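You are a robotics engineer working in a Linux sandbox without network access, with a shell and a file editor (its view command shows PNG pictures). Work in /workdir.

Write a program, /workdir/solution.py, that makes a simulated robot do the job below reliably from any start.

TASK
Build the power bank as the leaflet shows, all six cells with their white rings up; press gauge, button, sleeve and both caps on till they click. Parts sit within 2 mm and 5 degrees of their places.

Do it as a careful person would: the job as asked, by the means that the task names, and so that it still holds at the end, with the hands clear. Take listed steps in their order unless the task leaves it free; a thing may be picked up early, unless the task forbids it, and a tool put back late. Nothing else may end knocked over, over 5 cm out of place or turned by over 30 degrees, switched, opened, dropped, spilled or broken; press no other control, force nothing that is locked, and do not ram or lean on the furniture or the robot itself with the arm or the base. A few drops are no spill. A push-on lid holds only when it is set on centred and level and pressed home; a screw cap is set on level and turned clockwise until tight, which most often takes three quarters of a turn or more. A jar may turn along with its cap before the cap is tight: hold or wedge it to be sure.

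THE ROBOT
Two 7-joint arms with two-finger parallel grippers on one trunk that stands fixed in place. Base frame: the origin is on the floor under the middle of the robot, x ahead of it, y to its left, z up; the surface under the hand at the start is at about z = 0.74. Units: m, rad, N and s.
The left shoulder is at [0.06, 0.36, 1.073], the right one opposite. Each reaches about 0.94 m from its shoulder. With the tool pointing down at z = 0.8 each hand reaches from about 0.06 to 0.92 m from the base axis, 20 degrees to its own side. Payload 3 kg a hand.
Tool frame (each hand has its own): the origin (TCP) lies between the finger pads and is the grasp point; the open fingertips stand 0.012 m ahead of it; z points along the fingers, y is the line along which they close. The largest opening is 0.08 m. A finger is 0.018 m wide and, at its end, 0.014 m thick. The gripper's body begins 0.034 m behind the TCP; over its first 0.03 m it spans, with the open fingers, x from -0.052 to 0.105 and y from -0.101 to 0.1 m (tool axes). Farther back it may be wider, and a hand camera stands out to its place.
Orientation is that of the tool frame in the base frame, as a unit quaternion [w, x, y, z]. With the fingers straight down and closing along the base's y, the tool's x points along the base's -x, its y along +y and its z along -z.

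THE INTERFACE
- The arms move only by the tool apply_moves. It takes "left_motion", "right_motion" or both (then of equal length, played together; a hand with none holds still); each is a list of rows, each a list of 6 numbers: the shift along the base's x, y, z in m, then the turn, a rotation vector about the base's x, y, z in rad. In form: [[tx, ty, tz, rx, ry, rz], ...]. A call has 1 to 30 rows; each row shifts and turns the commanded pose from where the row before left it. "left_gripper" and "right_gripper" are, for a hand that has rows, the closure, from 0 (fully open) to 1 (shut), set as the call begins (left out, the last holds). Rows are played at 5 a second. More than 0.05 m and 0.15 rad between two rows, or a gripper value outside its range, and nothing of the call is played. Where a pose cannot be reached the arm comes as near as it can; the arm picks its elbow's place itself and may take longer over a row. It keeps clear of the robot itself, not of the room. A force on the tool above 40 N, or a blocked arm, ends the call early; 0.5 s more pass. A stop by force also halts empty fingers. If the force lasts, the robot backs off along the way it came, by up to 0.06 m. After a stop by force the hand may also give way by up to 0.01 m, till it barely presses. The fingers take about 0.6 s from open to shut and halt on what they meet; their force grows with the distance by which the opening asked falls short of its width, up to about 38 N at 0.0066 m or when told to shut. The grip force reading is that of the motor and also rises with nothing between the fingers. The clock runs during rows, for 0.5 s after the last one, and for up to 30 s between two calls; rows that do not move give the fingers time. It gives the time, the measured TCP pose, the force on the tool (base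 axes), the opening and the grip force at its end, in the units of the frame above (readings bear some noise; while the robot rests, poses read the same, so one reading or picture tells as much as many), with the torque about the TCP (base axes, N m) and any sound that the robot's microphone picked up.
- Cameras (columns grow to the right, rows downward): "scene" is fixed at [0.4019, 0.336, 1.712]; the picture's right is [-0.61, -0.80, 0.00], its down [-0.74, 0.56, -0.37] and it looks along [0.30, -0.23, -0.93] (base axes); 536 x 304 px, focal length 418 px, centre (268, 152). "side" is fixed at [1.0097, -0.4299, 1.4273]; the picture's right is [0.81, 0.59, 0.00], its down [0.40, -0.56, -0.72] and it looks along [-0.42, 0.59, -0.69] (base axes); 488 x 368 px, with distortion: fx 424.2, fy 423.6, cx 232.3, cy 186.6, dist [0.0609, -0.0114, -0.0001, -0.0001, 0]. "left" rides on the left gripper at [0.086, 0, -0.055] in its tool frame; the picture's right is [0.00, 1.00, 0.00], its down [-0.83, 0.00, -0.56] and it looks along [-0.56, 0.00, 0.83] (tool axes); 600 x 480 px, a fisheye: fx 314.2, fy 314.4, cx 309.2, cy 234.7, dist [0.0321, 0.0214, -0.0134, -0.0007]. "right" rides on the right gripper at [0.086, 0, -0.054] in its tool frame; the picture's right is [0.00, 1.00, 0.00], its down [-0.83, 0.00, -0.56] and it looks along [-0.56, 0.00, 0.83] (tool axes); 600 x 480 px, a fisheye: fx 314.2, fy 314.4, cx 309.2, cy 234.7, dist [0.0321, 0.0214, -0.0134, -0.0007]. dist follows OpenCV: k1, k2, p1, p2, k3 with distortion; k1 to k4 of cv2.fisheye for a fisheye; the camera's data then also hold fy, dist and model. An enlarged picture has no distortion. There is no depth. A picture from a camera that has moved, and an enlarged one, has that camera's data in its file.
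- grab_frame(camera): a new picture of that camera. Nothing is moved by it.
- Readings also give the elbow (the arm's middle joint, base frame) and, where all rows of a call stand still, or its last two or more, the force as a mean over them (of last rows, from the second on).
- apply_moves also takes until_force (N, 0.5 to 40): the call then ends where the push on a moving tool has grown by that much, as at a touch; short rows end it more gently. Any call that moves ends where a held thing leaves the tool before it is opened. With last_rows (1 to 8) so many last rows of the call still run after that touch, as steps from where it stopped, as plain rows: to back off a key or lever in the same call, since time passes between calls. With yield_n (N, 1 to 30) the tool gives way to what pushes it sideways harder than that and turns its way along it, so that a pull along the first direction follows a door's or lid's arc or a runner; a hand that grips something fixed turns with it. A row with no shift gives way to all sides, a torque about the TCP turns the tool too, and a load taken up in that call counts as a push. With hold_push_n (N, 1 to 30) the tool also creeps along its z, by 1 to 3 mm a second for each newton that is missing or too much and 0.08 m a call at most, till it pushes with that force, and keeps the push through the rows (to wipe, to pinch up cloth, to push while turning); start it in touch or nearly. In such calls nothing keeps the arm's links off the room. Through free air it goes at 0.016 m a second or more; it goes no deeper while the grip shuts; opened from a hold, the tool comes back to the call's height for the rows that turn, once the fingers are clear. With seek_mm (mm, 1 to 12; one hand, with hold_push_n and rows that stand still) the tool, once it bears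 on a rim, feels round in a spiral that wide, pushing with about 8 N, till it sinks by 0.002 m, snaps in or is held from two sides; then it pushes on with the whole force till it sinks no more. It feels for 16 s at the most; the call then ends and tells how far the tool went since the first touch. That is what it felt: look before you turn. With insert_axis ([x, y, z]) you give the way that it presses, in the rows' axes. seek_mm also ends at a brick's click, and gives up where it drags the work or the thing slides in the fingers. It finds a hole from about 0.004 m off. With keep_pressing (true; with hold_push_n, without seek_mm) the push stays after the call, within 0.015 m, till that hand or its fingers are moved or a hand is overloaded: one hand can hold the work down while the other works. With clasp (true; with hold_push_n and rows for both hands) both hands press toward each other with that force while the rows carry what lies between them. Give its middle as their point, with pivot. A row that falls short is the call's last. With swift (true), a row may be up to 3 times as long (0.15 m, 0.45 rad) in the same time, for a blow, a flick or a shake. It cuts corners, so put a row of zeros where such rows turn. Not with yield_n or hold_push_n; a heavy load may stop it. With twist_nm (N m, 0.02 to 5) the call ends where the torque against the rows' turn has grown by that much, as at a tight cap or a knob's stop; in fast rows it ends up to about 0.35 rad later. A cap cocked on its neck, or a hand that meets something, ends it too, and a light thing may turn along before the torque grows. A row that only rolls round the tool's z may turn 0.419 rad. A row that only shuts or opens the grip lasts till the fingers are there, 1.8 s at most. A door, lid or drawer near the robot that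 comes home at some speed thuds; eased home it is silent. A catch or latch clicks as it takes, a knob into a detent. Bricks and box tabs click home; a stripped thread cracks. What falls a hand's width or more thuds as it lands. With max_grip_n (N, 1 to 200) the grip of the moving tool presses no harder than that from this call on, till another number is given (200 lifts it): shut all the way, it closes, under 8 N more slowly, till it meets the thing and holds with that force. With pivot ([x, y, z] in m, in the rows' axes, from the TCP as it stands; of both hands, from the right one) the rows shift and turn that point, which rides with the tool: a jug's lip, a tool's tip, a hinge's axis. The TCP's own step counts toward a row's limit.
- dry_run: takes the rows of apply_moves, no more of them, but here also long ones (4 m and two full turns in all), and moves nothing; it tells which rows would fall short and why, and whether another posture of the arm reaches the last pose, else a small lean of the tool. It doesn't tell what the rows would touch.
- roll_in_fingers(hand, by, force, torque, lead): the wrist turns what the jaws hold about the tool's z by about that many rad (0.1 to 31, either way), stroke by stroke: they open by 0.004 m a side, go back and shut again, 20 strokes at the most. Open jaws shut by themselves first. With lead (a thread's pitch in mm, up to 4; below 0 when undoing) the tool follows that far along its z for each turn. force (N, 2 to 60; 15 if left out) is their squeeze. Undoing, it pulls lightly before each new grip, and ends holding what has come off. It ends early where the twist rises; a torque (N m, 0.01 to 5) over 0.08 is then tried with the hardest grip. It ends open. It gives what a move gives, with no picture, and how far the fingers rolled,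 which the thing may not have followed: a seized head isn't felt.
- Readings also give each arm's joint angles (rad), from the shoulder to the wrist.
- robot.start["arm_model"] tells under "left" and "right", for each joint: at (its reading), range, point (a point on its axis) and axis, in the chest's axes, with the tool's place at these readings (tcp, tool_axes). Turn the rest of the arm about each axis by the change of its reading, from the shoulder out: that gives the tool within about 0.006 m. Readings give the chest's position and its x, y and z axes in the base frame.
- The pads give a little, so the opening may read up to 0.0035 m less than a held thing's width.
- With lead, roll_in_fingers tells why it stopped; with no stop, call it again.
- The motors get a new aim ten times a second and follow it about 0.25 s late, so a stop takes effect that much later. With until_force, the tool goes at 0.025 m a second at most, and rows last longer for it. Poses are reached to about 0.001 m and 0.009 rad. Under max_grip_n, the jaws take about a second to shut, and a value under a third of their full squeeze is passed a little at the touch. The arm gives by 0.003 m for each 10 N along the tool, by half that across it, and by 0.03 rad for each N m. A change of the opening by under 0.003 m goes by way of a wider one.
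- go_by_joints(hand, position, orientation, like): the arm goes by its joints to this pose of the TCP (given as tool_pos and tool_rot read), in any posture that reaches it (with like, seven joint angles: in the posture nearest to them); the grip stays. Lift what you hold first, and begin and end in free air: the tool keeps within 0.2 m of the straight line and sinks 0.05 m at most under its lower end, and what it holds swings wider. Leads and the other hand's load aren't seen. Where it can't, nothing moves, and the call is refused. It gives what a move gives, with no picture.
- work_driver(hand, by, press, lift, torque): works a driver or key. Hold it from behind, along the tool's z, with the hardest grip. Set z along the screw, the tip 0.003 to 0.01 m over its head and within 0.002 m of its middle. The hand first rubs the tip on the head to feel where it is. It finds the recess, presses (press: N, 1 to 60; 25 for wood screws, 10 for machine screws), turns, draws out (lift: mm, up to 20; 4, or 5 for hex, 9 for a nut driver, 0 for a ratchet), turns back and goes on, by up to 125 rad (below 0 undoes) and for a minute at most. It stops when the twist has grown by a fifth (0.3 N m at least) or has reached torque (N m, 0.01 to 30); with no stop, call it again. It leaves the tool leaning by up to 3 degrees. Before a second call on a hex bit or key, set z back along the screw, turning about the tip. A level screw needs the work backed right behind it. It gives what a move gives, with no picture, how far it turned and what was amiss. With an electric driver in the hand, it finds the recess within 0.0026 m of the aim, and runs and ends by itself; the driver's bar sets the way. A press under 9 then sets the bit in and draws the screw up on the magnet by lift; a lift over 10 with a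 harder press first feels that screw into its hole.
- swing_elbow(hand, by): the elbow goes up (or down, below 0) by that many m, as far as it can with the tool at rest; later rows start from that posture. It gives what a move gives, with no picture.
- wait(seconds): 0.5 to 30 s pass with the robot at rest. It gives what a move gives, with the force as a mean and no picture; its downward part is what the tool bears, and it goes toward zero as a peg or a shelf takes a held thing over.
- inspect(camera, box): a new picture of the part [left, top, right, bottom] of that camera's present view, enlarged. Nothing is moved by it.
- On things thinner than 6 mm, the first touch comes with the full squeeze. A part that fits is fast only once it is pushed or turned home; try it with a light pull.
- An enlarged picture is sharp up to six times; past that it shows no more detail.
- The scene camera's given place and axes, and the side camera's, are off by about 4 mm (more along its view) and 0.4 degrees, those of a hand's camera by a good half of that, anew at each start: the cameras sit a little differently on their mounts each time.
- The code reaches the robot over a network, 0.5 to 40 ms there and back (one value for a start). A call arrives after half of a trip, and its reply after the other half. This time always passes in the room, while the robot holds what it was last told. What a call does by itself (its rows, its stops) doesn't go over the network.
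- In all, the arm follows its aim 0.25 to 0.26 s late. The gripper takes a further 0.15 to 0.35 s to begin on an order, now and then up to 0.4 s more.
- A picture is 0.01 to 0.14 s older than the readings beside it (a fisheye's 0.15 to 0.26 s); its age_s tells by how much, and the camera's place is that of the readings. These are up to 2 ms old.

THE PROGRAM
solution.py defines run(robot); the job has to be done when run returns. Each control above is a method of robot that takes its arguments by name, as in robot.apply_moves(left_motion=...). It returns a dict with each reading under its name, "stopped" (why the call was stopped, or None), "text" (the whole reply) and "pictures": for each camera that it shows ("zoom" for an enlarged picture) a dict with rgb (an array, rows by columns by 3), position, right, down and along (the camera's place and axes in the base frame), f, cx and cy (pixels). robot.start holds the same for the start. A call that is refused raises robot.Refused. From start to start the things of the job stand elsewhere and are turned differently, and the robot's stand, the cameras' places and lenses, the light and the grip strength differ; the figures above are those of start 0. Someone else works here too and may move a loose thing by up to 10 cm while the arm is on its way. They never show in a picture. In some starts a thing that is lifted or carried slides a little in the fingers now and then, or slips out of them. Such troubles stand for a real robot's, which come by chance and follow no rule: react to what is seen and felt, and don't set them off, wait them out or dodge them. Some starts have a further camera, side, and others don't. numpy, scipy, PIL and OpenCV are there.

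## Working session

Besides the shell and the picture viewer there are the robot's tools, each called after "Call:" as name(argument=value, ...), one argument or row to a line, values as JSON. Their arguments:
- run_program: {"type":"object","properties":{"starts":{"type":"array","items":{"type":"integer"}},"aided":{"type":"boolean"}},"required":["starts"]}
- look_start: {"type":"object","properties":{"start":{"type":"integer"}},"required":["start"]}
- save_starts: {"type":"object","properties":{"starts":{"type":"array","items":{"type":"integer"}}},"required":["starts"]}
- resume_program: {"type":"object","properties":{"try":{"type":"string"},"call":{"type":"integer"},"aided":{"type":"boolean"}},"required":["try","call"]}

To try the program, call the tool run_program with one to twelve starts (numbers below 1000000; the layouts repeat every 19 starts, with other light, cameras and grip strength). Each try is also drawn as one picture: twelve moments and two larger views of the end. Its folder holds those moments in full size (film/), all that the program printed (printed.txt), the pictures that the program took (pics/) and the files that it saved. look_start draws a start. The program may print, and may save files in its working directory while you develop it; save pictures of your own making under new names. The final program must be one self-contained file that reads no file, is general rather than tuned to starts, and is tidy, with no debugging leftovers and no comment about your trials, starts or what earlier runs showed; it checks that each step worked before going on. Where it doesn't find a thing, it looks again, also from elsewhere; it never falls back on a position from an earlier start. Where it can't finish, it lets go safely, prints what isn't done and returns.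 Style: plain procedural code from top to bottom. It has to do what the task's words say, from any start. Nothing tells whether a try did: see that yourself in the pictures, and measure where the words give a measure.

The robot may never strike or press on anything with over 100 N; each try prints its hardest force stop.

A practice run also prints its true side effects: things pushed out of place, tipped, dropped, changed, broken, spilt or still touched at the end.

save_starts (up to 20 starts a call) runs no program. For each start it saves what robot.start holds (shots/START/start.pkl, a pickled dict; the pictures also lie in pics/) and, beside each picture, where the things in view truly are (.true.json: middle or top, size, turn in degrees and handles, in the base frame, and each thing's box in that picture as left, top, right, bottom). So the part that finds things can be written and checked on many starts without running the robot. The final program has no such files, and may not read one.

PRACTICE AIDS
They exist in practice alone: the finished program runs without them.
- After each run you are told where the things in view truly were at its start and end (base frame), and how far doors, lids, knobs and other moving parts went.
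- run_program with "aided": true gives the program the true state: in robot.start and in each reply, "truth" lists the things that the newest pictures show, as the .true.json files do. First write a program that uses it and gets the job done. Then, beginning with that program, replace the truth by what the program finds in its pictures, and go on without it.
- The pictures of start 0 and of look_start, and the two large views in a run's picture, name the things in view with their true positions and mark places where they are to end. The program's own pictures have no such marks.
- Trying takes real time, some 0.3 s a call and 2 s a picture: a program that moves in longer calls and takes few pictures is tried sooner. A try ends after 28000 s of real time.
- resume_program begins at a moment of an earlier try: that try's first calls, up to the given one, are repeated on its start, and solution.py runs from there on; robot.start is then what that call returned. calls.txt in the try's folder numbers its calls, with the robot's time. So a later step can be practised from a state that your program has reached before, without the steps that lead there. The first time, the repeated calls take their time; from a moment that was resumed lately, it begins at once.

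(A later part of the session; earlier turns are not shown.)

```bash
cd /workdir; for d in runs/029_start*; do echo "== $d"; cat $d/x.txt; done
```

```text
== runs/029_start40
  92 HELD 2 1.3/-0 0.8/10 letgo snaps 1 (4, 82, 7) latched 2
 100   squeeze 90 66 grip*POP* open  (4, 82, 7) latched 1
 105 PRESS G -0.0/10*SNAP, POP* up (4, 80, 8)
 121 PRESS A 0.3/1 -0.2/15 up (4, 80, 8)
 128 PRESS E -0.2/10 up (4, 80, 8)
 144 PRESS D 0.1/-1 -0.4/16 up (5, 82, 7)
 157   squeeze 90 55 grip push*SNAP* open  (4, 81, 7) latched 2
 163   squeeze 90 66 grip*POP* open*SNAP*  (4, 80, 8) latched 2
 169   squeeze 0 66 grip open  (4, 80, 8) latched 2
 175   squeeze 90 66 grip*POP* open*SNAP*  (4, 80, 8) latched 2
 181   squeeze 0 66 grip open  (4, 80, 8) latched 2
 187   squeeze 90 66 grip open  (4, 80, 8) latched 2
 193   squeeze 0 66 grip open  (4, 80, 8) latched 2
 199   squeeze 90 66 grip*POP* open*SNAP*  (4, 80, 8) latched 2
 205   squeeze 0 66 grip open  (4, 80, 8) latched 2
 211   squeeze 90 66 grip open  (4, 80, 8) latched 2
 217   squeeze 0 66 grip open  (4, 80, 8) latched 2
 223   squeeze 90 66 grip open  (4, 80, 8) latched 2
 229   squeeze 0 66 grip open  (4, 80, 8) latched 2
 235   squeeze 90 66 grip open  (4, 80, 8) latched 2
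 241   squeeze 0 66 grip*POP* open*SNAP*  (4, 80, 8) latched 2
 247   squeeze 90 66 grip*POP* open*SNAP*  (4, 80, 8) latched 2
 253   squeeze 0 66 grip*POP* open*SNAP*  (4, 80, 8) latched 2
 259   squeeze 90 66 grip open  (4, 80, 8) latched 2
 265   squeeze 0 66 grip open  (4, 80, 8) latched 2
 271   squeeze 90 66 grip*POP* open*SNAP*  (4, 80, 8) latched 2
 277   squeeze 0 66 grip open  (4, 80, 8) latched 2
 283   squeeze 90 66 grip open  (4, 80, 8) latched 2
 289   squeeze 0 66 grip open  (4, 80, 8) latched 2
 295   squeeze 90 66 grip open  (4, 80, 8) latched 2
 301   squeeze 0 66 grip open  (4, 80, 8) latched 2
== runs/029_start41
 123 HELD 2 1.4/-0 0.8/7 letgo snaps 0 (4, 82, 7) latched 1
 130 PRESS G -0.3/8*SNAP, POP* up (4, 80, 8)
 147 PRESS A 0.3/-0 -0.6/17 up (4, 80, 8)
 154 PRESS E -0.2/8 up (4, 80, 8)
 171 PRESS D 0.2/-0 -0.2/16 up (4, 80, 8)
 178 PRESS F -0.1/6 up (4, 80, 8)
 194 PRESS A 0.1/1 -0.3/15 up (4, 80, 8)
 201 PRESS G -0.3/7 up (4, 80, 8)
 217 PRESS A 0.4/1 -0.4/16 up (5, 82, 7)
 230   squeeze 90 55 grip push*SNAP* open  (4, 81, 7) latched 2
 232 Traceback (most recent call last):
  File "solution.py", line 2285, in run
    elif n>=2: t=squeeze(h,((90,270),(0,180))[cycle%2],66)
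                 ~~~~~~~^^^^^^^^^^^^^^^^^^^^^^^^^^^^^^^^^^
  File "solution.py", line 2249, in squeeze
    travel(hand,shifted(fr,(0.096-tips*MM)*UP),w); move(hand,[[fr]],8*MM,until_force=5)
                                                   ~~~~^^^^^^^^^^^^^^^^^^^^^^^^^^^^^^^^
  File "solution.py", line 456, in move
    raise Trouble(f"the {hand} arm was stopped: {stopped}")
<run_path>.Trouble: the right arm was stopped: stopped in row 3 (right hand): the force on the tool changed by as much as was asked; the commanded pose now lies on the row's line, as far along as the tool got

== runs/029_start43
 113 HELD 7 0.9/1 0.8/9 letgo snaps 0 (4, 82, 7) latched 1
 134 PRESS D 1.4/0 -0.5/20 up (4, 82, 7)
 141 PRESS F 0.6/10 up*SNAP* (4, 82, 7)
 148   squeeze 90 66 grip open  (4, 82, 7) latched 2
 154   squeeze 0 66 grip*POP* open*SNAP*  (4, 82, 7) latched 2
 160   squeeze 90 66 grip open  (4, 82, 7) latched 2
 166   squeeze 0 66 grip*POP* open  (4, 82, 7) latched 1
 172 PRESS A 1.3/-0*SNAP* 1.3/-0*SNAP* up (4, 82, 7)
 179   squeeze 0 66 grip*POP* open*SNAP*  (4, 82, 7) latched 2
 185   squeeze 90 66 grip open  (4, 82, 7) latched 2
 191   squeeze 0 66 grip open  (4, 82, 7) latched 2
 197   squeeze 90 66 grip*POP* open  (4, 82, 7) latched 1
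 202 PRESS G -0.1/8*SNAP, POP* up (4, 80, 8)
 221 PRESS A 0.1/1 -0.2/17 up (4, 80, 8)
 228 PRESS E -0.1/8 up (4, 80, 8)
 247 PRESS D 0.0/1 -0.6/18 up (5, 82, 7)
 258   squeeze 90 55 grip push*SNAP* open  (4, 81, 7) latched 2
 264   squeeze 90 66 grip open  (4, 81, 7) latched 2
 266 Traceback (most recent call last):
  File "solution.py", line 2285, in run
    elif n>=2: t=squeeze(h,((90,270),(0,180))[cycle%2],66)
                 ~~~~~~~^^^^^^^^^^^^^^^^^^^^^^^^^^^^^^^^^^
  File "solution.py", line 2249, in squeeze
    travel(hand,shifted(fr,(0.096-tips*MM)*UP),w); move(hand,[[fr]],8*MM,until_force=5)
                                                   ~~~~^^^^^^^^^^^^^^^^^^^^^^^^^^^^^^^^
  File "solution.py", line 456, in move
    raise Trouble(f"the {hand} arm was stopped: {stopped}")
<run_path>.Trouble: the right arm was stopped: stopped in row 3 (right hand): the force on the tool changed by as much as was asked; the commanded pose now lies on the row's line, as far along as the tool got

== runs/029_start47
 116 HELD 2 2.0/2 1.4/9 letgo snaps 0 (4, 82, 7) latched 1
 123 PRESS G -0.2/9*SNAP, POP* up (4, 80, 8)
 139 PRESS A 0.2/2 0.0/16 up (5, 82, 7)
 150   squeeze 90 55 grip push*SNAP* open  (4, 81, 7) latched 2
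 156   squeeze 0 66 grip open  (4, 81, 7) latched 2
 162   squeeze 90 66 grip*POP* open*SNAP*  (4, 80, 8) latched 2
 168   squeeze 0 66 grip open  (4, 80, 8) latched 2
 174   squeeze 90 66 grip*POP* open*SNAP*  (4, 80, 8) latched 2
 180   squeeze 0 66 grip open  (4, 80, 8) latched 2
 186   squeeze 90 66 grip open  (4, 80, 8) latched 2
 192   squeeze 0 66 grip*POP* open*SNAP*  (4, 80, 8) latched 2
 198   squeeze 90 66 grip open  (4, 80, 8) latched 2
 204   squeeze 0 66 grip open  (4, 80, 8) latched 2
 210   squeeze 90 66 grip open  (4, 80, 8) latched 2
 216   squeeze 0 66 grip open  (4, 80, 8) latched 2
 222   squeeze 90 66 grip open  (4, 80, 8) latched 2
 228   squeeze 0 66 grip open  (4, 80, 8) latched 2
 234   squeeze 90 66 grip open  (4, 80, 8) latched 2
 240   squeeze 0 66 grip*POP* open*SNAP*  (4, 80, 8) latched 2
 246   squeeze 90 66 grip open  (4, 80, 8) latched 2
 252   squeeze 0 66 grip open  (4, 80, 8) latched 2
 258   squeeze 90 66 grip open  (4, 80, 8) latched 2
 264   squeeze 0 66 grip open  (4, 80, 8) latched 2
 270   squeeze 90 66 grip open  (4, 80, 8) latched 2
 276   squeeze 0 66 grip open  (4, 80, 8) latched 2
 282   squeeze 90 66 grip open  (4, 80, 8) latched 2
 288   squeeze 0 66 grip open  (4, 80, 8) latched 2
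 294   squeeze 90 66 grip open  (4, 80, 8) latched 2
 300   squeeze 0 66 grip open  (4, 80, 8) latched 2
 306   squeeze 90 66 grip open  (4, 80, 8) latched 2
 312   squeeze 0 66 grip open  (4, 80, 8) latched 2
== runs/029_start48
  92 HELD 7 1.4/0 0.8/8 letgo snaps 0 (4, 82, 7) latched 1
 107 PRESS A 1.3/-0 0.8/9 0.2/10*SNAP* 0.2/10*SNAP* up (4, 81, 7)
 115   squeeze 0 66 grip open  (4, 81, 7) latched 2
 121   squeeze 90 66 grip*POP* open*SNAP*  (4, 80, 8) latched 2
 127   squeeze 0 66 grip open  (4, 80, 8) latched 2
 133   squeeze 90 66 grip open  (4, 80, 8) latched 2
 139   squeeze 0 66 grip open  (4, 80, 8) latched 2
 145   squeeze 90 66 grip open  (4, 80, 8) latched 2
 151   squeeze 0 66 grip open  (4, 80, 8) latched 2
 157   squeeze 90 66 grip*POP* open*SNAP*  (4, 80, 8) latched 2
 163   squeeze 0 66 grip*POP* open*SNAP*  (4, 80, 8) latched 2
 169   squeeze 90 66 grip open  (4, 80, 8) latched 2
 175   squeeze 0 66 grip open  (4, 80, 8) latched 2
 181   squeeze 90 66 grip open  (4, 80, 8) latched 2
 187   squeeze 0 66 grip*POP* open*SNAP*  (4, 80, 8) latched 2
 193   squeeze 90 66 grip*POP* open*SNAP*  (4, 80, 8) latched 2
 199   squeeze 0 66 grip*POP* open*SNAP*  (4, 80, 8) latched 2
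 205   squeeze 90 66 grip*POP* open*SNAP*  (4, 80, 8) latched 2
 211   squeeze 0 66 grip open  (4, 80, 8) latched 2
 217   squeeze 90 66 grip open  (4, 80, 8) latched 2
 223   squeeze 0 66 grip open  (4, 80, 8) latched 2
 229   squeeze 90 66 grip*POP* open*SNAP*  (4, 80, 8) latched 2
 235   squeeze 0 66 grip open  (4, 80, 8) latched 2
 241   squeeze 90 66 grip*POP* open*SNAP*  (4, 80, 8) latched 2
 247   squeeze 0 66 grip open  (4, 80, 8) latched 2
 253   squeeze 90 66 grip open  (4, 80, 8) latched 2
 259   squeeze 0 66 grip open  (4, 80, 8) latched 2
 265   squeeze 90 66 grip*POP* open*SNAP*  (4, 80, 8) latched 2
 271   squeeze 0 66 grip open  (4, 80, 8) latched 2
 277   squeeze 90 66 grip*POP* open*SNAP*  (4, 80, 8) latched 2
 283   squeeze 0 66 grip open  (4, 80, 8) latched 2
== runs/029_start50
 142 HELD 7 2.1/2 0.8/12 letgo snaps 1 (4, 82, 7) latched 2
 150   squeeze 90 66 grip*POP* open  (4, 82, 7) latched 1
 164 PRESS D 1.1/-0 0.2/15 -0.1/14*SNAP* -0.1/14*SNAP* up*POP* (4, 80, 8)
 171 PRESS F -0.0/11 up (4, 80, 8)
 186 PRESS A 0.1/1 -0.3/16 up (4, 80, 8)
 193 PRESS G -0.2/10 up (4, 80, 8)
 208 PRESS A -0.0/1 -0.6/15 up (4, 80, 8)
 215 PRESS E -0.2/10 up (4, 80, 8)
 231 PRESS D -0.0/1 -0.3/17 up (4, 80, 8)
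 238 PRESS F -0.0/9 up (4, 80, 8)
 253 PRESS A 0.1/0 -0.5/15 up (4, 80, 8)
 260 PRESS G -0.2/12 up (4, 80, 8)
 277 PRESS A 0.2/1 -0.5/16 up (4, 80, 8)
 284 PRESS E -0.3/9 up (4, 80, 8)
 301 PRESS D 0.1/1 -0.3/16 up (4, 80, 8)
 308 PRESS F -0.3/8 up (4, 80, 8)
 324 PRESS A 0.1/0 -0.5/17 up (5, 82, 7)
 328 Traceback (most recent call last):
  File "solution.py", line 2284, in run
    if t[0]>4 or n<=0: t=squeeze(h,(90,270),55,True)
                         ~~~~~~~^^^^^^^^^^^^^^^^^^^^
  File "solution.py", line 2249, in squeeze
    travel(hand,shifted(fr,(0.096-tips*MM)*UP),w); move(hand,[[fr]],8*MM,until_force=5)
                                                   ~~~~^^^^^^^^^^^^^^^^^^^^^^^^^^^^^^^^
  File "solution.py", line 456, in move
    raise Trouble(f"the {hand} arm was stopped: {stopped}")
<run_path>.Trouble: the right arm was stopped: stopped in row 3 (right hand): the force on the tool changed by as much as was asked; the commanded pose now lies on the row's line, as far along as the tool got

== runs/029_start53
== runs/029_start55
 103 HELD 2 1.5/0 1.0/9 letgo snaps 0 (4, 82, 7) latched 1
 110 PRESS E 0.1/9*SNAP, POP* up (4, 80, 8)
 128 PRESS D -0.0/1 -0.4/18 up (5, 82, 7)
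 140   squeeze 90 55 grip push*SNAP* open  (4, 81, 7) latched 2
 146   squeeze 0 66 grip open  (4, 81, 7) latched 2
 152   squeeze 90 66 grip*POP* open*SNAP*  (4, 80, 8) latched 2
 158   squeeze 0 66 grip open  (4, 80, 8) latched 2
 164   squeeze 90 66 grip open  (4, 80, 8) latched 2
 170   squeeze 0 66 grip*POP* open*SNAP*  (4, 80, 8) latched 2
 176   squeeze 90 66 grip*POP* open*SNAP*  (4, 80, 8) latched 2
 182   squeeze 0 66 grip open  (4, 80, 8) latched 2
 188   squeeze 90 66 grip*POP* open*SNAP*  (4, 80, 8) latched 2
 194   squeeze 0 66 grip*POP* open*SNAP*  (4, 80, 8) latched 2
 200   squeeze 90 66 grip*POP* open*SNAP*  (4, 80, 8) latched 2
 206   squeeze 0 66 grip open  (4, 80, 8) latched 2
 212   squeeze 90 66 grip open  (4, 80, 8) latched 2
 218   squeeze 0 66 grip open  (4, 80, 8) latched 2
 224   squeeze 90 66 grip open  (4, 80, 8) latched 2
 230   squeeze 0 66 grip open  (4, 80, 8) latched 2
 236   squeeze 90 66 grip open  (4, 80, 8) latched 2
 242   squeeze 0 66 grip open  (4, 80, 8) latched 2
 248   squeeze 90 66 grip*POP* open*SNAP*  (4, 80, 8) latched 2
 254   squeeze 0 66 grip open  (4, 80, 8) latched 2
 260   squeeze 90 66 grip open  (4, 80, 8) latched 2
 266   squeeze 0 66 grip open  (4, 80, 8) latched 2
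 272   squeeze 90 66 grip open  (4, 80, 8) latched 2
 278   squeeze 0 66 grip open  (4, 80, 8) latched 2
 284   squeeze 90 66 grip*POP* open*SNAP*  (4, 80, 8) latched 2
 290   squeeze 0 66 grip open  (4, 80, 8) latched 2
 296   squeeze 90 66 grip*POP* open*SNAP*  (4, 80, 8) latched 2
 302   squeeze 0 66 grip open  (4, 80, 8) latched 2
== runs/029_start56
 117 HELD 7 1.9/-0 1.1/7 letgo snaps 0 (4, 82, 7) latched 1
 135 PRESS D 1.1/0 0.0/15 up (4, 82, 7)
 142 PRESS F 1.2/8 up*SNAP* (4, 82, 7)
 149   squeeze 90 66 grip open  (4, 82, 7) latched 2
 155   squeeze 0 66 grip*POP* open*SNAP*  (4, 82, 7) latched 2
 161   squeeze 90 66 grip*POP* open*SNAP*  (4, 82, 7) latched 2
 167   squeeze 0 66 grip open  (4, 82, 7) latched 2
 173   squeeze 90 66 grip open  (4, 82, 7) latched 2
 179   squeeze 0 66 grip open  (4, 82, 7) latched 2
 185   squeeze 90 66 grip open  (4, 82, 7) latched 2
 191   squeeze 0 66 grip*POP* open*SNAP*  (4, 82, 7) latched 2
 197   squeeze 90 66 grip open  (4, 82, 7) latched 2
 203   squeeze 0 66 grip open  (4, 82, 7) latched 2
 209   squeeze 90 66 grip*POP* open*SNAP*  (4, 82, 7) latched 2
 215   squeeze 0 66 grip*POP* open  (4, 82, 7) latched 1
 221 PRESS A 1.5/0*SNAP* 1.5/0*SNAP* up (4, 82, 7)
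 228   squeeze 0 66 grip*POP* open*SNAP*  (4, 82, 7) latched 2
 234   squeeze 90 66 grip open  (4, 82, 7) latched 2
 240   squeeze 0 66 grip*POP* open*SNAP*  (4, 82, 7) latched 2
 246   squeeze 90 66 grip open  (4, 82, 7) latched 2
 252   squeeze 0 66 grip*POP* open*SNAP*  (4, 82, 7) latched 2
 258   squeeze 90 66 grip open  (4, 82, 7) latched 2
 264   squeeze 0 66 grip*POP* open*SNAP*  (4, 82, 7) latched 2
 271   squeeze 90 66 grip open  (4, 82, 7) latched 2
 278   squeeze 0 66 grip open  (4, 82, 7) latched 2
 285   squeeze 90 66 grip*POP* open*SNAP*  (4, 82, 7) latched 2
 292   squeeze 0 66 grip*POP* open*SNAP*  (4, 82, 7) latched 2
 299   squeeze 90 66 grip open  (4, 82, 7) latched 2
 305   squeeze 0 66 grip open  (4, 82, 7) latched 2
 311   squeeze 90 66 grip open  (4, 82, 7) latched 2
 317   squeeze 0 66 grip open  (4, 82, 7) latched 2
== runs/029_start59
  88 HELD 2 2.6/1 0.7/11 letgo snaps 0 (4, 82, 7) latched 1
  95 PRESS G -0.1/8*SNAP, POP* up (4, 80, 8)
 110 PRESS A -0.0/0 -0.4/16 up (4, 80, 8)
 117 PRESS E -0.2/8 up (4, 80, 8)
 134 PRESS D -0.0/-1 -0.3/17 up (4, 80, 8)
 141 PRESS F -0.3/8 up (4, 80, 8)
 156 PRESS A 0.1/1 -0.5/16 up (4, 80, 8)
 163 PRESS G -0.1/10 up (4, 80, 8)
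 179 PRESS A -0.0/1 -0.3/16 up (4, 80, 8)
 186 PRESS E -0.1/7 up (4, 80, 8)
 201 PRESS D 0.1/1 -0.6/15 up (4, 80, 8)
 208 PRESS F -0.4/7 up (4, 80, 8)
 223 PRESS A -0.1/1 -0.3/15 up (4, 80, 8)
 230 PRESS G 0.1/9 up (4, 80, 8)
 247 PRESS A -0.0/-0 -0.5/15 up (4, 80, 8)
 254 PRESS E -0.1/8 up (4, 80, 8)
 270 PRESS D 0.2/0 -0.5/16 up (4, 80, 8)
 277 PRESS F -0.3/7 up (4, 80, 8)
 293 PRESS A 0.1/1 -0.4/15 up (5, 82, 7)
 297 Traceback (most recent call last):
  File "solution.py", line 2284, in run
    if t[0]>4 or n<=0: t=squeeze(h,(90,270),55,True)
                         ~~~~~~~^^^^^^^^^^^^^^^^^^^^
  File "solution.py", line 2249, in squeeze
    travel(hand,shifted(fr,(0.096-tips*MM)*UP),w); move(hand,[[fr]],8*MM,until_force=5)
                                                   ~~~~^^^^^^^^^^^^^^^^^^^^^^^^^^^^^^^^
  File "solution.py", line 456, in move
    raise Trouble(f"the {hand} arm was stopped: {stopped}")
<run_path>.Trouble: the right arm was stopped: stopped in row 3 (right hand): the force on the tool changed by as much as was asked; the commanded pose now lies on the row's line, as far along as the tool got
cat: runs/029_start53/x.txt: No such file or directory
```

```bash
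cd /workdir; cat dev/x7.py; wc -l src/*
```

```text
import glob
def xlog(*a):
    with open('x.txt','a') as f: print('%4d'%TR['n'],*a,file=f)
def truth():
    r = note(STATE['robot'].inspect(camera=STATE['hand'], box=[200, 200, 400, 400])); T={t['name']:t for t in r['truth']}
    z=lambda k: round(T[k]['foot_top_z'][0]*1e3) if k in T else -1
    return z('case sleeve')-round(member('foot')['pose'][2,3]*1e3), z('top cap')-round(member('foot')['pose'][2,3]*1e3), round(T['top cap']['foot_top_z'][1]*1e3)-z('top cap') if 'top cap' in T else -1
def heard():
    return ''.join('*'+l[7:].upper()+'*' for l in STATE['reply']['text'].split('\n') if 'heard' in l)
def state(hand,z0):
    return '%.1f/%.0f'%(tool(hand)[2,3]*1e3-z0*1e3,reading(hand,'contact_force')[2])+heard()
def press(hand,v):
    cap=member('top cap'); goal=member('sleeve')['pose']@pose([0,0,76*MM]); goal[2,3]=member('foot')['pose'][2,3]+80*MM
    fr=over_part(hand,goal@pose([0,27*MM*(v=='D'),0]),8,(90,270)); z0=fr[2,3]; out=[]; s0=STATE['snaps']
    travel(hand,shifted(fr,0.012*UP)); send(hand,[STILL]*5,opening=0)
    if v in 'AD':
        move(hand,[[shifted(fr,0.004*UP)]],3*MM); lower(hand,0.005,1.5,0.3*MM); out.append(state(hand,z0))
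        for _ in range(24):
            if reading(hand,'contact_force')[2]>15 or STATE['snaps']>s0: break
            last=state(hand,z0); send(hand,[[0,0,-1.0*MM,0,0,0],STILL])
            if heard(): out+= [last,state(hand,z0)]
        out.append(state(hand,z0))
    else:
        n={'E':4,'F':2,'G':1}[v]; d=(tool(hand)[2,3]-z0+4.5*MM)/n
        send(hand,[[0,0,-d,0,0,0]]*n+[STILL]); out.append(state(hand,z0))
    send(hand,[[0,0,6*MM,0,0,0]]*3+[STILL]); out.append('up'+heard())
    xlog('PRESS',v,' '.join(out),truth())
def squeeze(hand,yaws,tips,push=False):
    sl=member('sleeve'); fr=over_part(hand,sl['pose'],tips,yaws); z0=fr[2,3]; out=[]; w=0.066 if yaws[0]==90 else 0.08; s0=STATE['snaps']
    travel(hand,shifted(fr,(0.096-tips*MM)*UP),w); move(hand,[[fr]],8*MM,until_force=5)
    send(hand,[STILL]*7,opening=0); out.append('grip'+heard())
    if push and STATE['snaps']==s0: bear_down(hand,9); out.append('push'+heard())
    send(hand,[STILL]*5,opening=w); out.append('open'+heard())
    send(hand,[[0,0,(0.1-tips*MM)/3,0,0,0]]*3+[STILL]); out.append(heard()); t=truth(); xlog('  squeeze',yaws[0],tips,' '.join(out),t,'latched',STATE['snaps']-STATE['pops']); return t
def run(robot):
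    global member, insert
    os.makedirs('v', exist_ok=True); robot = Spy(robot)
    T={t['name']:t for t in robot.start['truth']}; best=[]
    for d in glob.glob('/workdir/runs/028_start*')+glob.glob('/workdir/runs/024_start*'):
        f=sorted(glob.glob(d+'/state*.pkl'), key=lambda f:int(f.split('state')[-1][:-4]))[0]
        S,no=pickle.load(open(f,'rb')); th={t['name']:t for t in S['things']}
        best.append((sum(norm(th[a]['pose'][:2,3]-T[b]['centre'][:2]) for a,b in (('foot','case foot'),('sleeve','case sleeve')) if b in T),int(d.split('start')[-1]),S))
    _,s,S=min(best,key=lambda b:b[0]); begin(robot); aim0=STATE['aim']; mount=S['mount']; STATE.update(things=S['things'],white=S['white'],unsure=False,surveys=1)
    for t in STATE['things']: t['shape']=new_thing(t['name'],None)['shape']
    for h in HANDS: move(h,[[HOME[h]]],opening=0.08); calibrate(h)
    steps=leaflet_steps(); i=s; steps[15]['rest']=3.2*MM; steps[15]['clicks']=False; steps[15]['push']=6
    build([steps[0]])
    build([steps[0],steps[14]])
    sl=member('sleeve')
    fake=dict(member('foot'),name='blue',pose=sl['pose']@pose(rotation=yawed(np.pi*(i%2))),step={})
    member0=member
    member=lambda n: fake if n=='blue' else member0(n)
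    def insert(step,plan):
        hand=plan['hand']; seated=aim(step,plan); feel_in(step,hand,seated); z0=seated[2,3]; a=state(hand,z0)
        n=(7,2)[i%2]; d=(tool(hand)[2,3]-z0+4*MM)/n
        send(hand,[[0,0,-d,0,0,0]]*n+[STILL]); b=state(hand,z0); s0=STATE['snaps']
        let_go(hand,ROOMY)
        plan['thing'].update(step=step,pose=member('sleeve')['pose']@plan['seat']); STATE['stack'].append(plan['thing'])
        xlog('HELD',n,a,b,'letgo snaps',STATE['snaps']-s0,truth(),'latched',STATE['snaps']-STATE['pops'])
    build([steps[0],steps[14],steps[15]]); h=STATE['hand']; k=i; t=truth()
    try:
        for cycle in range(30):
            if TR['n']>330: break
            n=STATE['snaps']-STATE['pops']
            if t[0]>4 or n<=0: t=squeeze(h,(90,270),55,True)
            elif n>=2: t=squeeze(h,((90,270),(0,180))[cycle%2],66)
            else: press(h,'AEDFAG'[k%6]); k+=1; t=truth()
    except Exception: xlog(traceback.format_exc())
    log('END real %.0f' % (time.time() - TR['t0']))
   101 src/p1_geometry.py
   203 src/p2_shapes.py
   249 src/p3_arms.py
   251 src/p4_fit.py
   398 src/p5_find.py
   330 src/p6_plan.py
   375 src/p7_act.py
   156 src/p8_run.py
  2063 total
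```

```bash
cd /workdir; cat src/p3_arms.py
```

```text
# ---------------------------------------------------------------- the arms

SHOULDER = {"left": np.array([0.06, 0.36, 1.073]), "right": np.array([0.06, -0.36, 1.073])}
SIDE = {"left": 1.0, "right": -1.0}
HOME = {hand: pose([0.40, SIDE[hand] * 0.45, 1.02], DOWN) for hand in HANDS}
UPPER_ARM, FOREARM, WRIST_OFFSET, WRIST_RADIUS = 0.3266, 0.3928, 0.088, 0.06
EASY_POSTURE = [0.0, -0.57, -0.2, 2.75, -0.15, 0.95, -0.15]
STILL = [0.0] * 6


def other(hand):
    return "right" if hand == "left" else "left"


def reading(hand, name):
    return np.array(STATE["reply"][f"{hand}_{name}"])


def tool(hand):
    w, x, y, z = reading(hand, "tool_rot")
    return pose(reading(hand, "tool_pos"), Rotation.from_quat([x, y, z, w]).as_matrix())


def arm_shape(hand, frames):
    """For tool poses: the place of the flange, that of the wrist, and the direction of the forearm."""
    along = frames[..., :3, 2]
    wrist = flange = frames[..., :3, 3] - 0.207 * along
    for _ in range(5):
        span = wrist - SHOULDER[hand]
        distance, out = norm(span), unit(span)
        cosine = (FOREARM ** 2 + distance ** 2 - UPPER_ARM ** 2) / (2 * FOREARM * distance)
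        dip = (np.arccos(np.clip(cosine, -1, 1)) + 0.2116)[..., None]
        forearm = out * np.cos(dip) - unit(UP - out * out[..., 2:]) * np.sin(dip)
        wrist = flange - WRIST_OFFSET * unit(forearm - along * np.sum(forearm * along, -1, keepdims=True))
    return flange, wrist, forearm


def strain(hand, frames):
    """How hard tool poses are for an arm: under 1 where it is at ease, infinite where they are out of its reach."""
    flange, wrist, forearm = arm_shape(hand, frames)
    along, ahead, across = frames[..., :3, 2], -frames[..., :3, 0], flange - wrist
    roll = wrapped(0.785 - SIDE[hand] * np.arctan2(np.sum(np.cross(across, ahead) * along, -1), np.sum(across * ahead, -1)))
    distance, bend = norm(wrist - SHOULDER[hand]), np.sum(forearm * along, -1)
    effort = 1.5 * (np.abs(roll) > 2.62) + (bend > 0.97) + (distance > 0.714) + 15 * np.maximum(distance - 0.66, 0)
    return np.where((distance < 0.719) & (distance > 0.3), effort, np.inf)


def wrist_points(hand, frames):
    """For tool poses: where the middles of the wrist and of the forearm's end may be, whichever way the wrist bends."""
    flange, wrist, forearm = arm_shape(hand, frames)
    along, out = frames[..., :3, 2], unit((flange - SHOULDER[hand]) * [1, 1, 0])
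    across = out - (along - UP) * np.sum(out * along, -1, keepdims=True) / (1 - along[..., 2:])
    return np.stack([flange, wrist, wrist - 0.1 * forearm, flange - WRIST_OFFSET * across], -2)


def tool_angles(hand, frame):
    """The tool's lean from straight down, and its yaw counted the way the last joint has to turn."""
    lean = swing(-UP, frame[:3, 2])
    level = turn(-lean) @ frame[:3, :3] @ DOWN
    out = frame[:3, 3] - SHOULDER[hand]
    middle = np.arctan2(out[1], out[0]) - SIDE[hand] * 0.785
    return lean, middle + wrapped(np.arctan2(level[1, 0], level[0, 0]) - middle)


def between(hand, start, goal, stride=0.04, twist=0.14):
    """Tool poses that lead from one pose to another, the last one included."""
    (lean0, yaw0), (lean1, yaw1) = tool_angles(hand, start), tool_angles(hand, goal)
    shift = goal[:3, 3] - start[:3, 3]
    count = int(np.ceil(max(norm(shift) / stride, (abs(yaw1 - yaw0) + norm(lean1 - lean0)) / twist, 1)))
    return [pose(start[:3, 3] + part * shift,
                 turn(lean0 + part * (lean1 - lean0)) @ yawed(yaw0 + part * (yaw1 - yaw0)) @ DOWN)
            for part in np.arange(1, count + 1) / count]


def rows_through(start, frames):
    rows = []
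    for frame in frames:
        rows.append(np.r_[frame[:3, 3] - start[:3, 3], rotvec(frame[:3, :3] @ start[:3, :3].T)])
        start = frame
    return rows


def note(reply):
    """Keeps the readings of a reply, and counts how often joints have snapped together and popped apart."""
    sounds = " ".join(line for line in reply["text"].splitlines() if "heard" in line)
    STATE["snaps"] += sounds.count("snap")
    STATE["pops"] += sounds.count("pop")
    if "left_tool_pos" in reply:
        STATE["reply"] = reply
    return reply


def reaches(hand, goals):
    """Whether the arm can go through these poses from where it is."""
    frames = [STATE["aim"][hand]]
    for goal in goals:
        frames += between(hand, frames[-1], goal, 0.2, 0.7)
    rows = [row.tolist() for row in rows_through(frames[0], frames[1:])][:30]
    return "fall short" not in STATE["robot"].dry_run(**{f"{hand}_motion": rows})["text"]


def send(hand, rows, opening=None, **options):
    """Plays rows, and keeps track of the pose that the arm was last told to take and of what it holds."""
    if opening is not None:
        options[f"{hand}_gripper"] = float(np.clip(1 - opening / 0.08, 0, 1))
    options[f"{hand}_motion"] = [[float(value) for value in row] for row in rows]
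    reply = note(STATE["robot"].apply_moves(**options))
    now, aims = tool(hand), [STATE["aim"][hand]]
    for row in np.repeat(np.array(rows) / 10, 10, 0):
        aims.append(pose(aims[-1][:3, 3] + row[:3], turn(row[3:]) @ aims[-1][:3, :3]))
    aim = min(aims[::-1], key=lambda each: norm(each[:3, 3] - now[:3, 3])) if reply["stopped"] else aims[-1]
    shift, twist = now[:3, 3] - aim[:3, 3], rotvec(now[:3, :3] @ aim[:3, :3].T)
    weight = 1.0 if norm(shift) > 2.5 * MM or norm(twist) > 0.03 else 0.25
    if not reply["stopped"] and norm(reading(hand, "contact_force")) > 6:
        weight = 0.0
    STATE["aim"][hand] = pose(aim[:3, 3] + weight * shift, turn(weight * twist) @ aim[:3, :3])
    held = STATE["held"]
    if held and held["hand"] == hand:
        held["thing"]["pose"] = now @ held["grip"]
        if reading(hand, "finger_gap") < max(held["width"] - 6 * MM, held["width"] / 4):
            STATE.update(held=None, unsure=True)
            raise Trouble(f"the {held['thing']['name']} is not between the fingers")
    return reply["stopped"]


def play(hand, rows, opening=None, **options):
    """Plays any number of rows, up to a stop, and tells what stopped them."""
    for first in range(0, len(rows), 30):
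        stopped = send(hand, rows[first:first + 30], opening if first == 0 else None, **options)
        if stopped:
            return stopped
    return None


def is_at(hand, goal, distance=3 * MM, angle=0.03):
    miss = inverse(goal) @ tool(hand)
    return norm(miss[:3, 3]) < distance and norm(rotvec(miss[:3, :3])) < angle


def move(hand, legs, stride=0.04, opening=None, **options):
    """Goes through the legs, each a list of poses, with a pause after each, and checks that the tool got to the end."""
    for _ in range(3):
        rows, frames = [], [STATE["aim"][hand]]
        for leg in legs:
            frames = frames[-1:]
            for goal in leg:
                frames += between(hand, frames[-1], goal, stride)
            rows += rows_through(frames[0], frames[1:]) + [STILL]
        stopped = play(hand, rows + [STILL], opening, **options)
        if stopped:
            STATE["unsure"] = True
            raise Trouble(f"the {hand} arm was stopped: {stopped}")
        if is_at(hand, frames[-1]):
            return
        if not is_at(hand, frames[-1], 0.03, 0.2):
            break
        legs, opening = [frames[-1:]], None
    raise Trouble(f"the {hand} arm fell short")


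def settle(hand, goal, across, height):
    """Brings the tool within these distances of a pose close by, in small steps."""
    for _ in range(14):
        now = tool(hand)
        shift, twist = goal[:3, 3] - now[:3, 3], rotvec(goal[:3, :3] @ now[:3, :3].T)
        if np.abs(shift[:2]).max() < across and abs(shift[2]) < height and abs(twist[2]) < across / 0.04:
            break
        send(hand, [0.6 * np.r_[shift, twist], STILL])


def lower(hand, depth, force, stride=0.8 * MM):
    """Goes down by that much at the most, till the push has grown by that force; tells whether it has."""
    count = int(np.ceil(max(depth, 0.1 * MM) / stride))
    return bool(play(hand, [[0, 0, -max(depth, 0) / count, 0, 0, 0]] * count + [STILL] * 2, until_force=force))


def bear_down(hand, limit, floor=0.0):
    """Pushes down in small steps, giving way sideways, till a snap, that force or that height of the tool."""
    snaps = STATE["snaps"]
    for _ in range(30):
        force = reading(hand, "contact_force")
        if STATE["snaps"] > snaps or force[2] > limit or tool(hand)[2, 3] < floor:
            return
        send(hand, [[*(0.1 * MM * force[:2]), -0.6 * MM, 0, 0, 0], STILL])


def winding(hand):
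    """How far the arm has wound itself round about its upper arm or its forearm."""
    return np.abs(reading(hand, "joint angles")[[0, 2, 4]]).max()


def unwind(hand):
    """Brings an arm to its waiting place in an easy posture."""
    note(STATE["robot"].go_by_joints(hand=hand, position=HOME[hand][:3, 3].tolist(), orientation=[0, 0, 1, 0],
                                     like=EASY_POSTURE))
    STATE["aim"][hand] = tool(hand)


# ---------------------------------------------------------------- the cameras

def camera_frame(picture):
    axes = np.array([picture["right"], picture["down"], picture["along"]]).T
    return pose(picture["position"], Rotation.from_matrix(axes).as_matrix())


def lens_pixels(hand, frame, points):
    """Where points lie in the whole picture of a hand camera with the tool at that pose."""
    lens = STATE["lens"][hand]
    local = into(frame @ STATE["mount"][hand], points)
    radius = np.maximum(norm(local[:, :2]), 1e-9)
    angle = np.arctan2(radius, local[:, 2])
    if lens.get("model") == "fisheye":
        spread = angle * (1 + sum(k * angle ** (2 * i + 2) for i, k in enumerate(lens["dist"])))
    else:
        spread = np.tan(np.minimum(angle, 1.4))
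    return [lens["cx"], lens["cy"]] + lens["f"] * local[:, :2] * (spread / radius)[:, None]


def shoot(hand, points):
    """An enlarged picture of the region of these points."""
    pixels = lens_pixels(hand, tool(hand), points)
    size = STATE["lens"][hand]["rgb"].shape[1::-1]
    low, high = pixels.min(0), pixels.max(0)
    grow = np.maximum(100 - (high - low), 0) / 2
    low, high = np.maximum(low - grow, 0), np.minimum(high + grow, size)
    if (high - low).min() < 30:
        raise Trouble(f"the {hand} camera doesn't see the place")
    box = [int(value) for value in np.r_[low, high]]
    picture = note(STATE["robot"].inspect(camera=hand, box=box))["pictures"]["zoom"]
    return {"rgb": picture["rgb"], "f": picture["f"], "centre": np.array([picture["cx"], picture["cy"]]),
            "hand": hand, "gap": float(reading(hand, "finger_gap")),
            "tool": camera_frame(picture) @ inverse(STATE["given_mount"][hand])}


def look(hand, things, margin=6 * MM):
    return shoot(hand, np.vstack([corners(thing) + margin * unit(corners(thing) - middle(thing)) for thing in things]))


def begin(robot):
    STATE.clear()
    STATE.update(robot=robot, reply=robot.start, aim={}, lens={}, mount={}, given_mount={}, white={}, snaps=0, pops=0,
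                 surveys=0, things=[], stack=[], held=None, hand="left", unsure=True, mistakes=[], failures=[])
    for hand in HANDS:
        picture = robot.start["pictures"].get(hand) or robot.grab_frame(camera=hand)["pictures"][hand]
        STATE["aim"][hand] = tool(hand)
        STATE["lens"][hand] = picture
        STATE["mount"][hand] = STATE["given_mount"][hand] = inverse(tool(hand)) @ camera_frame(picture)
```

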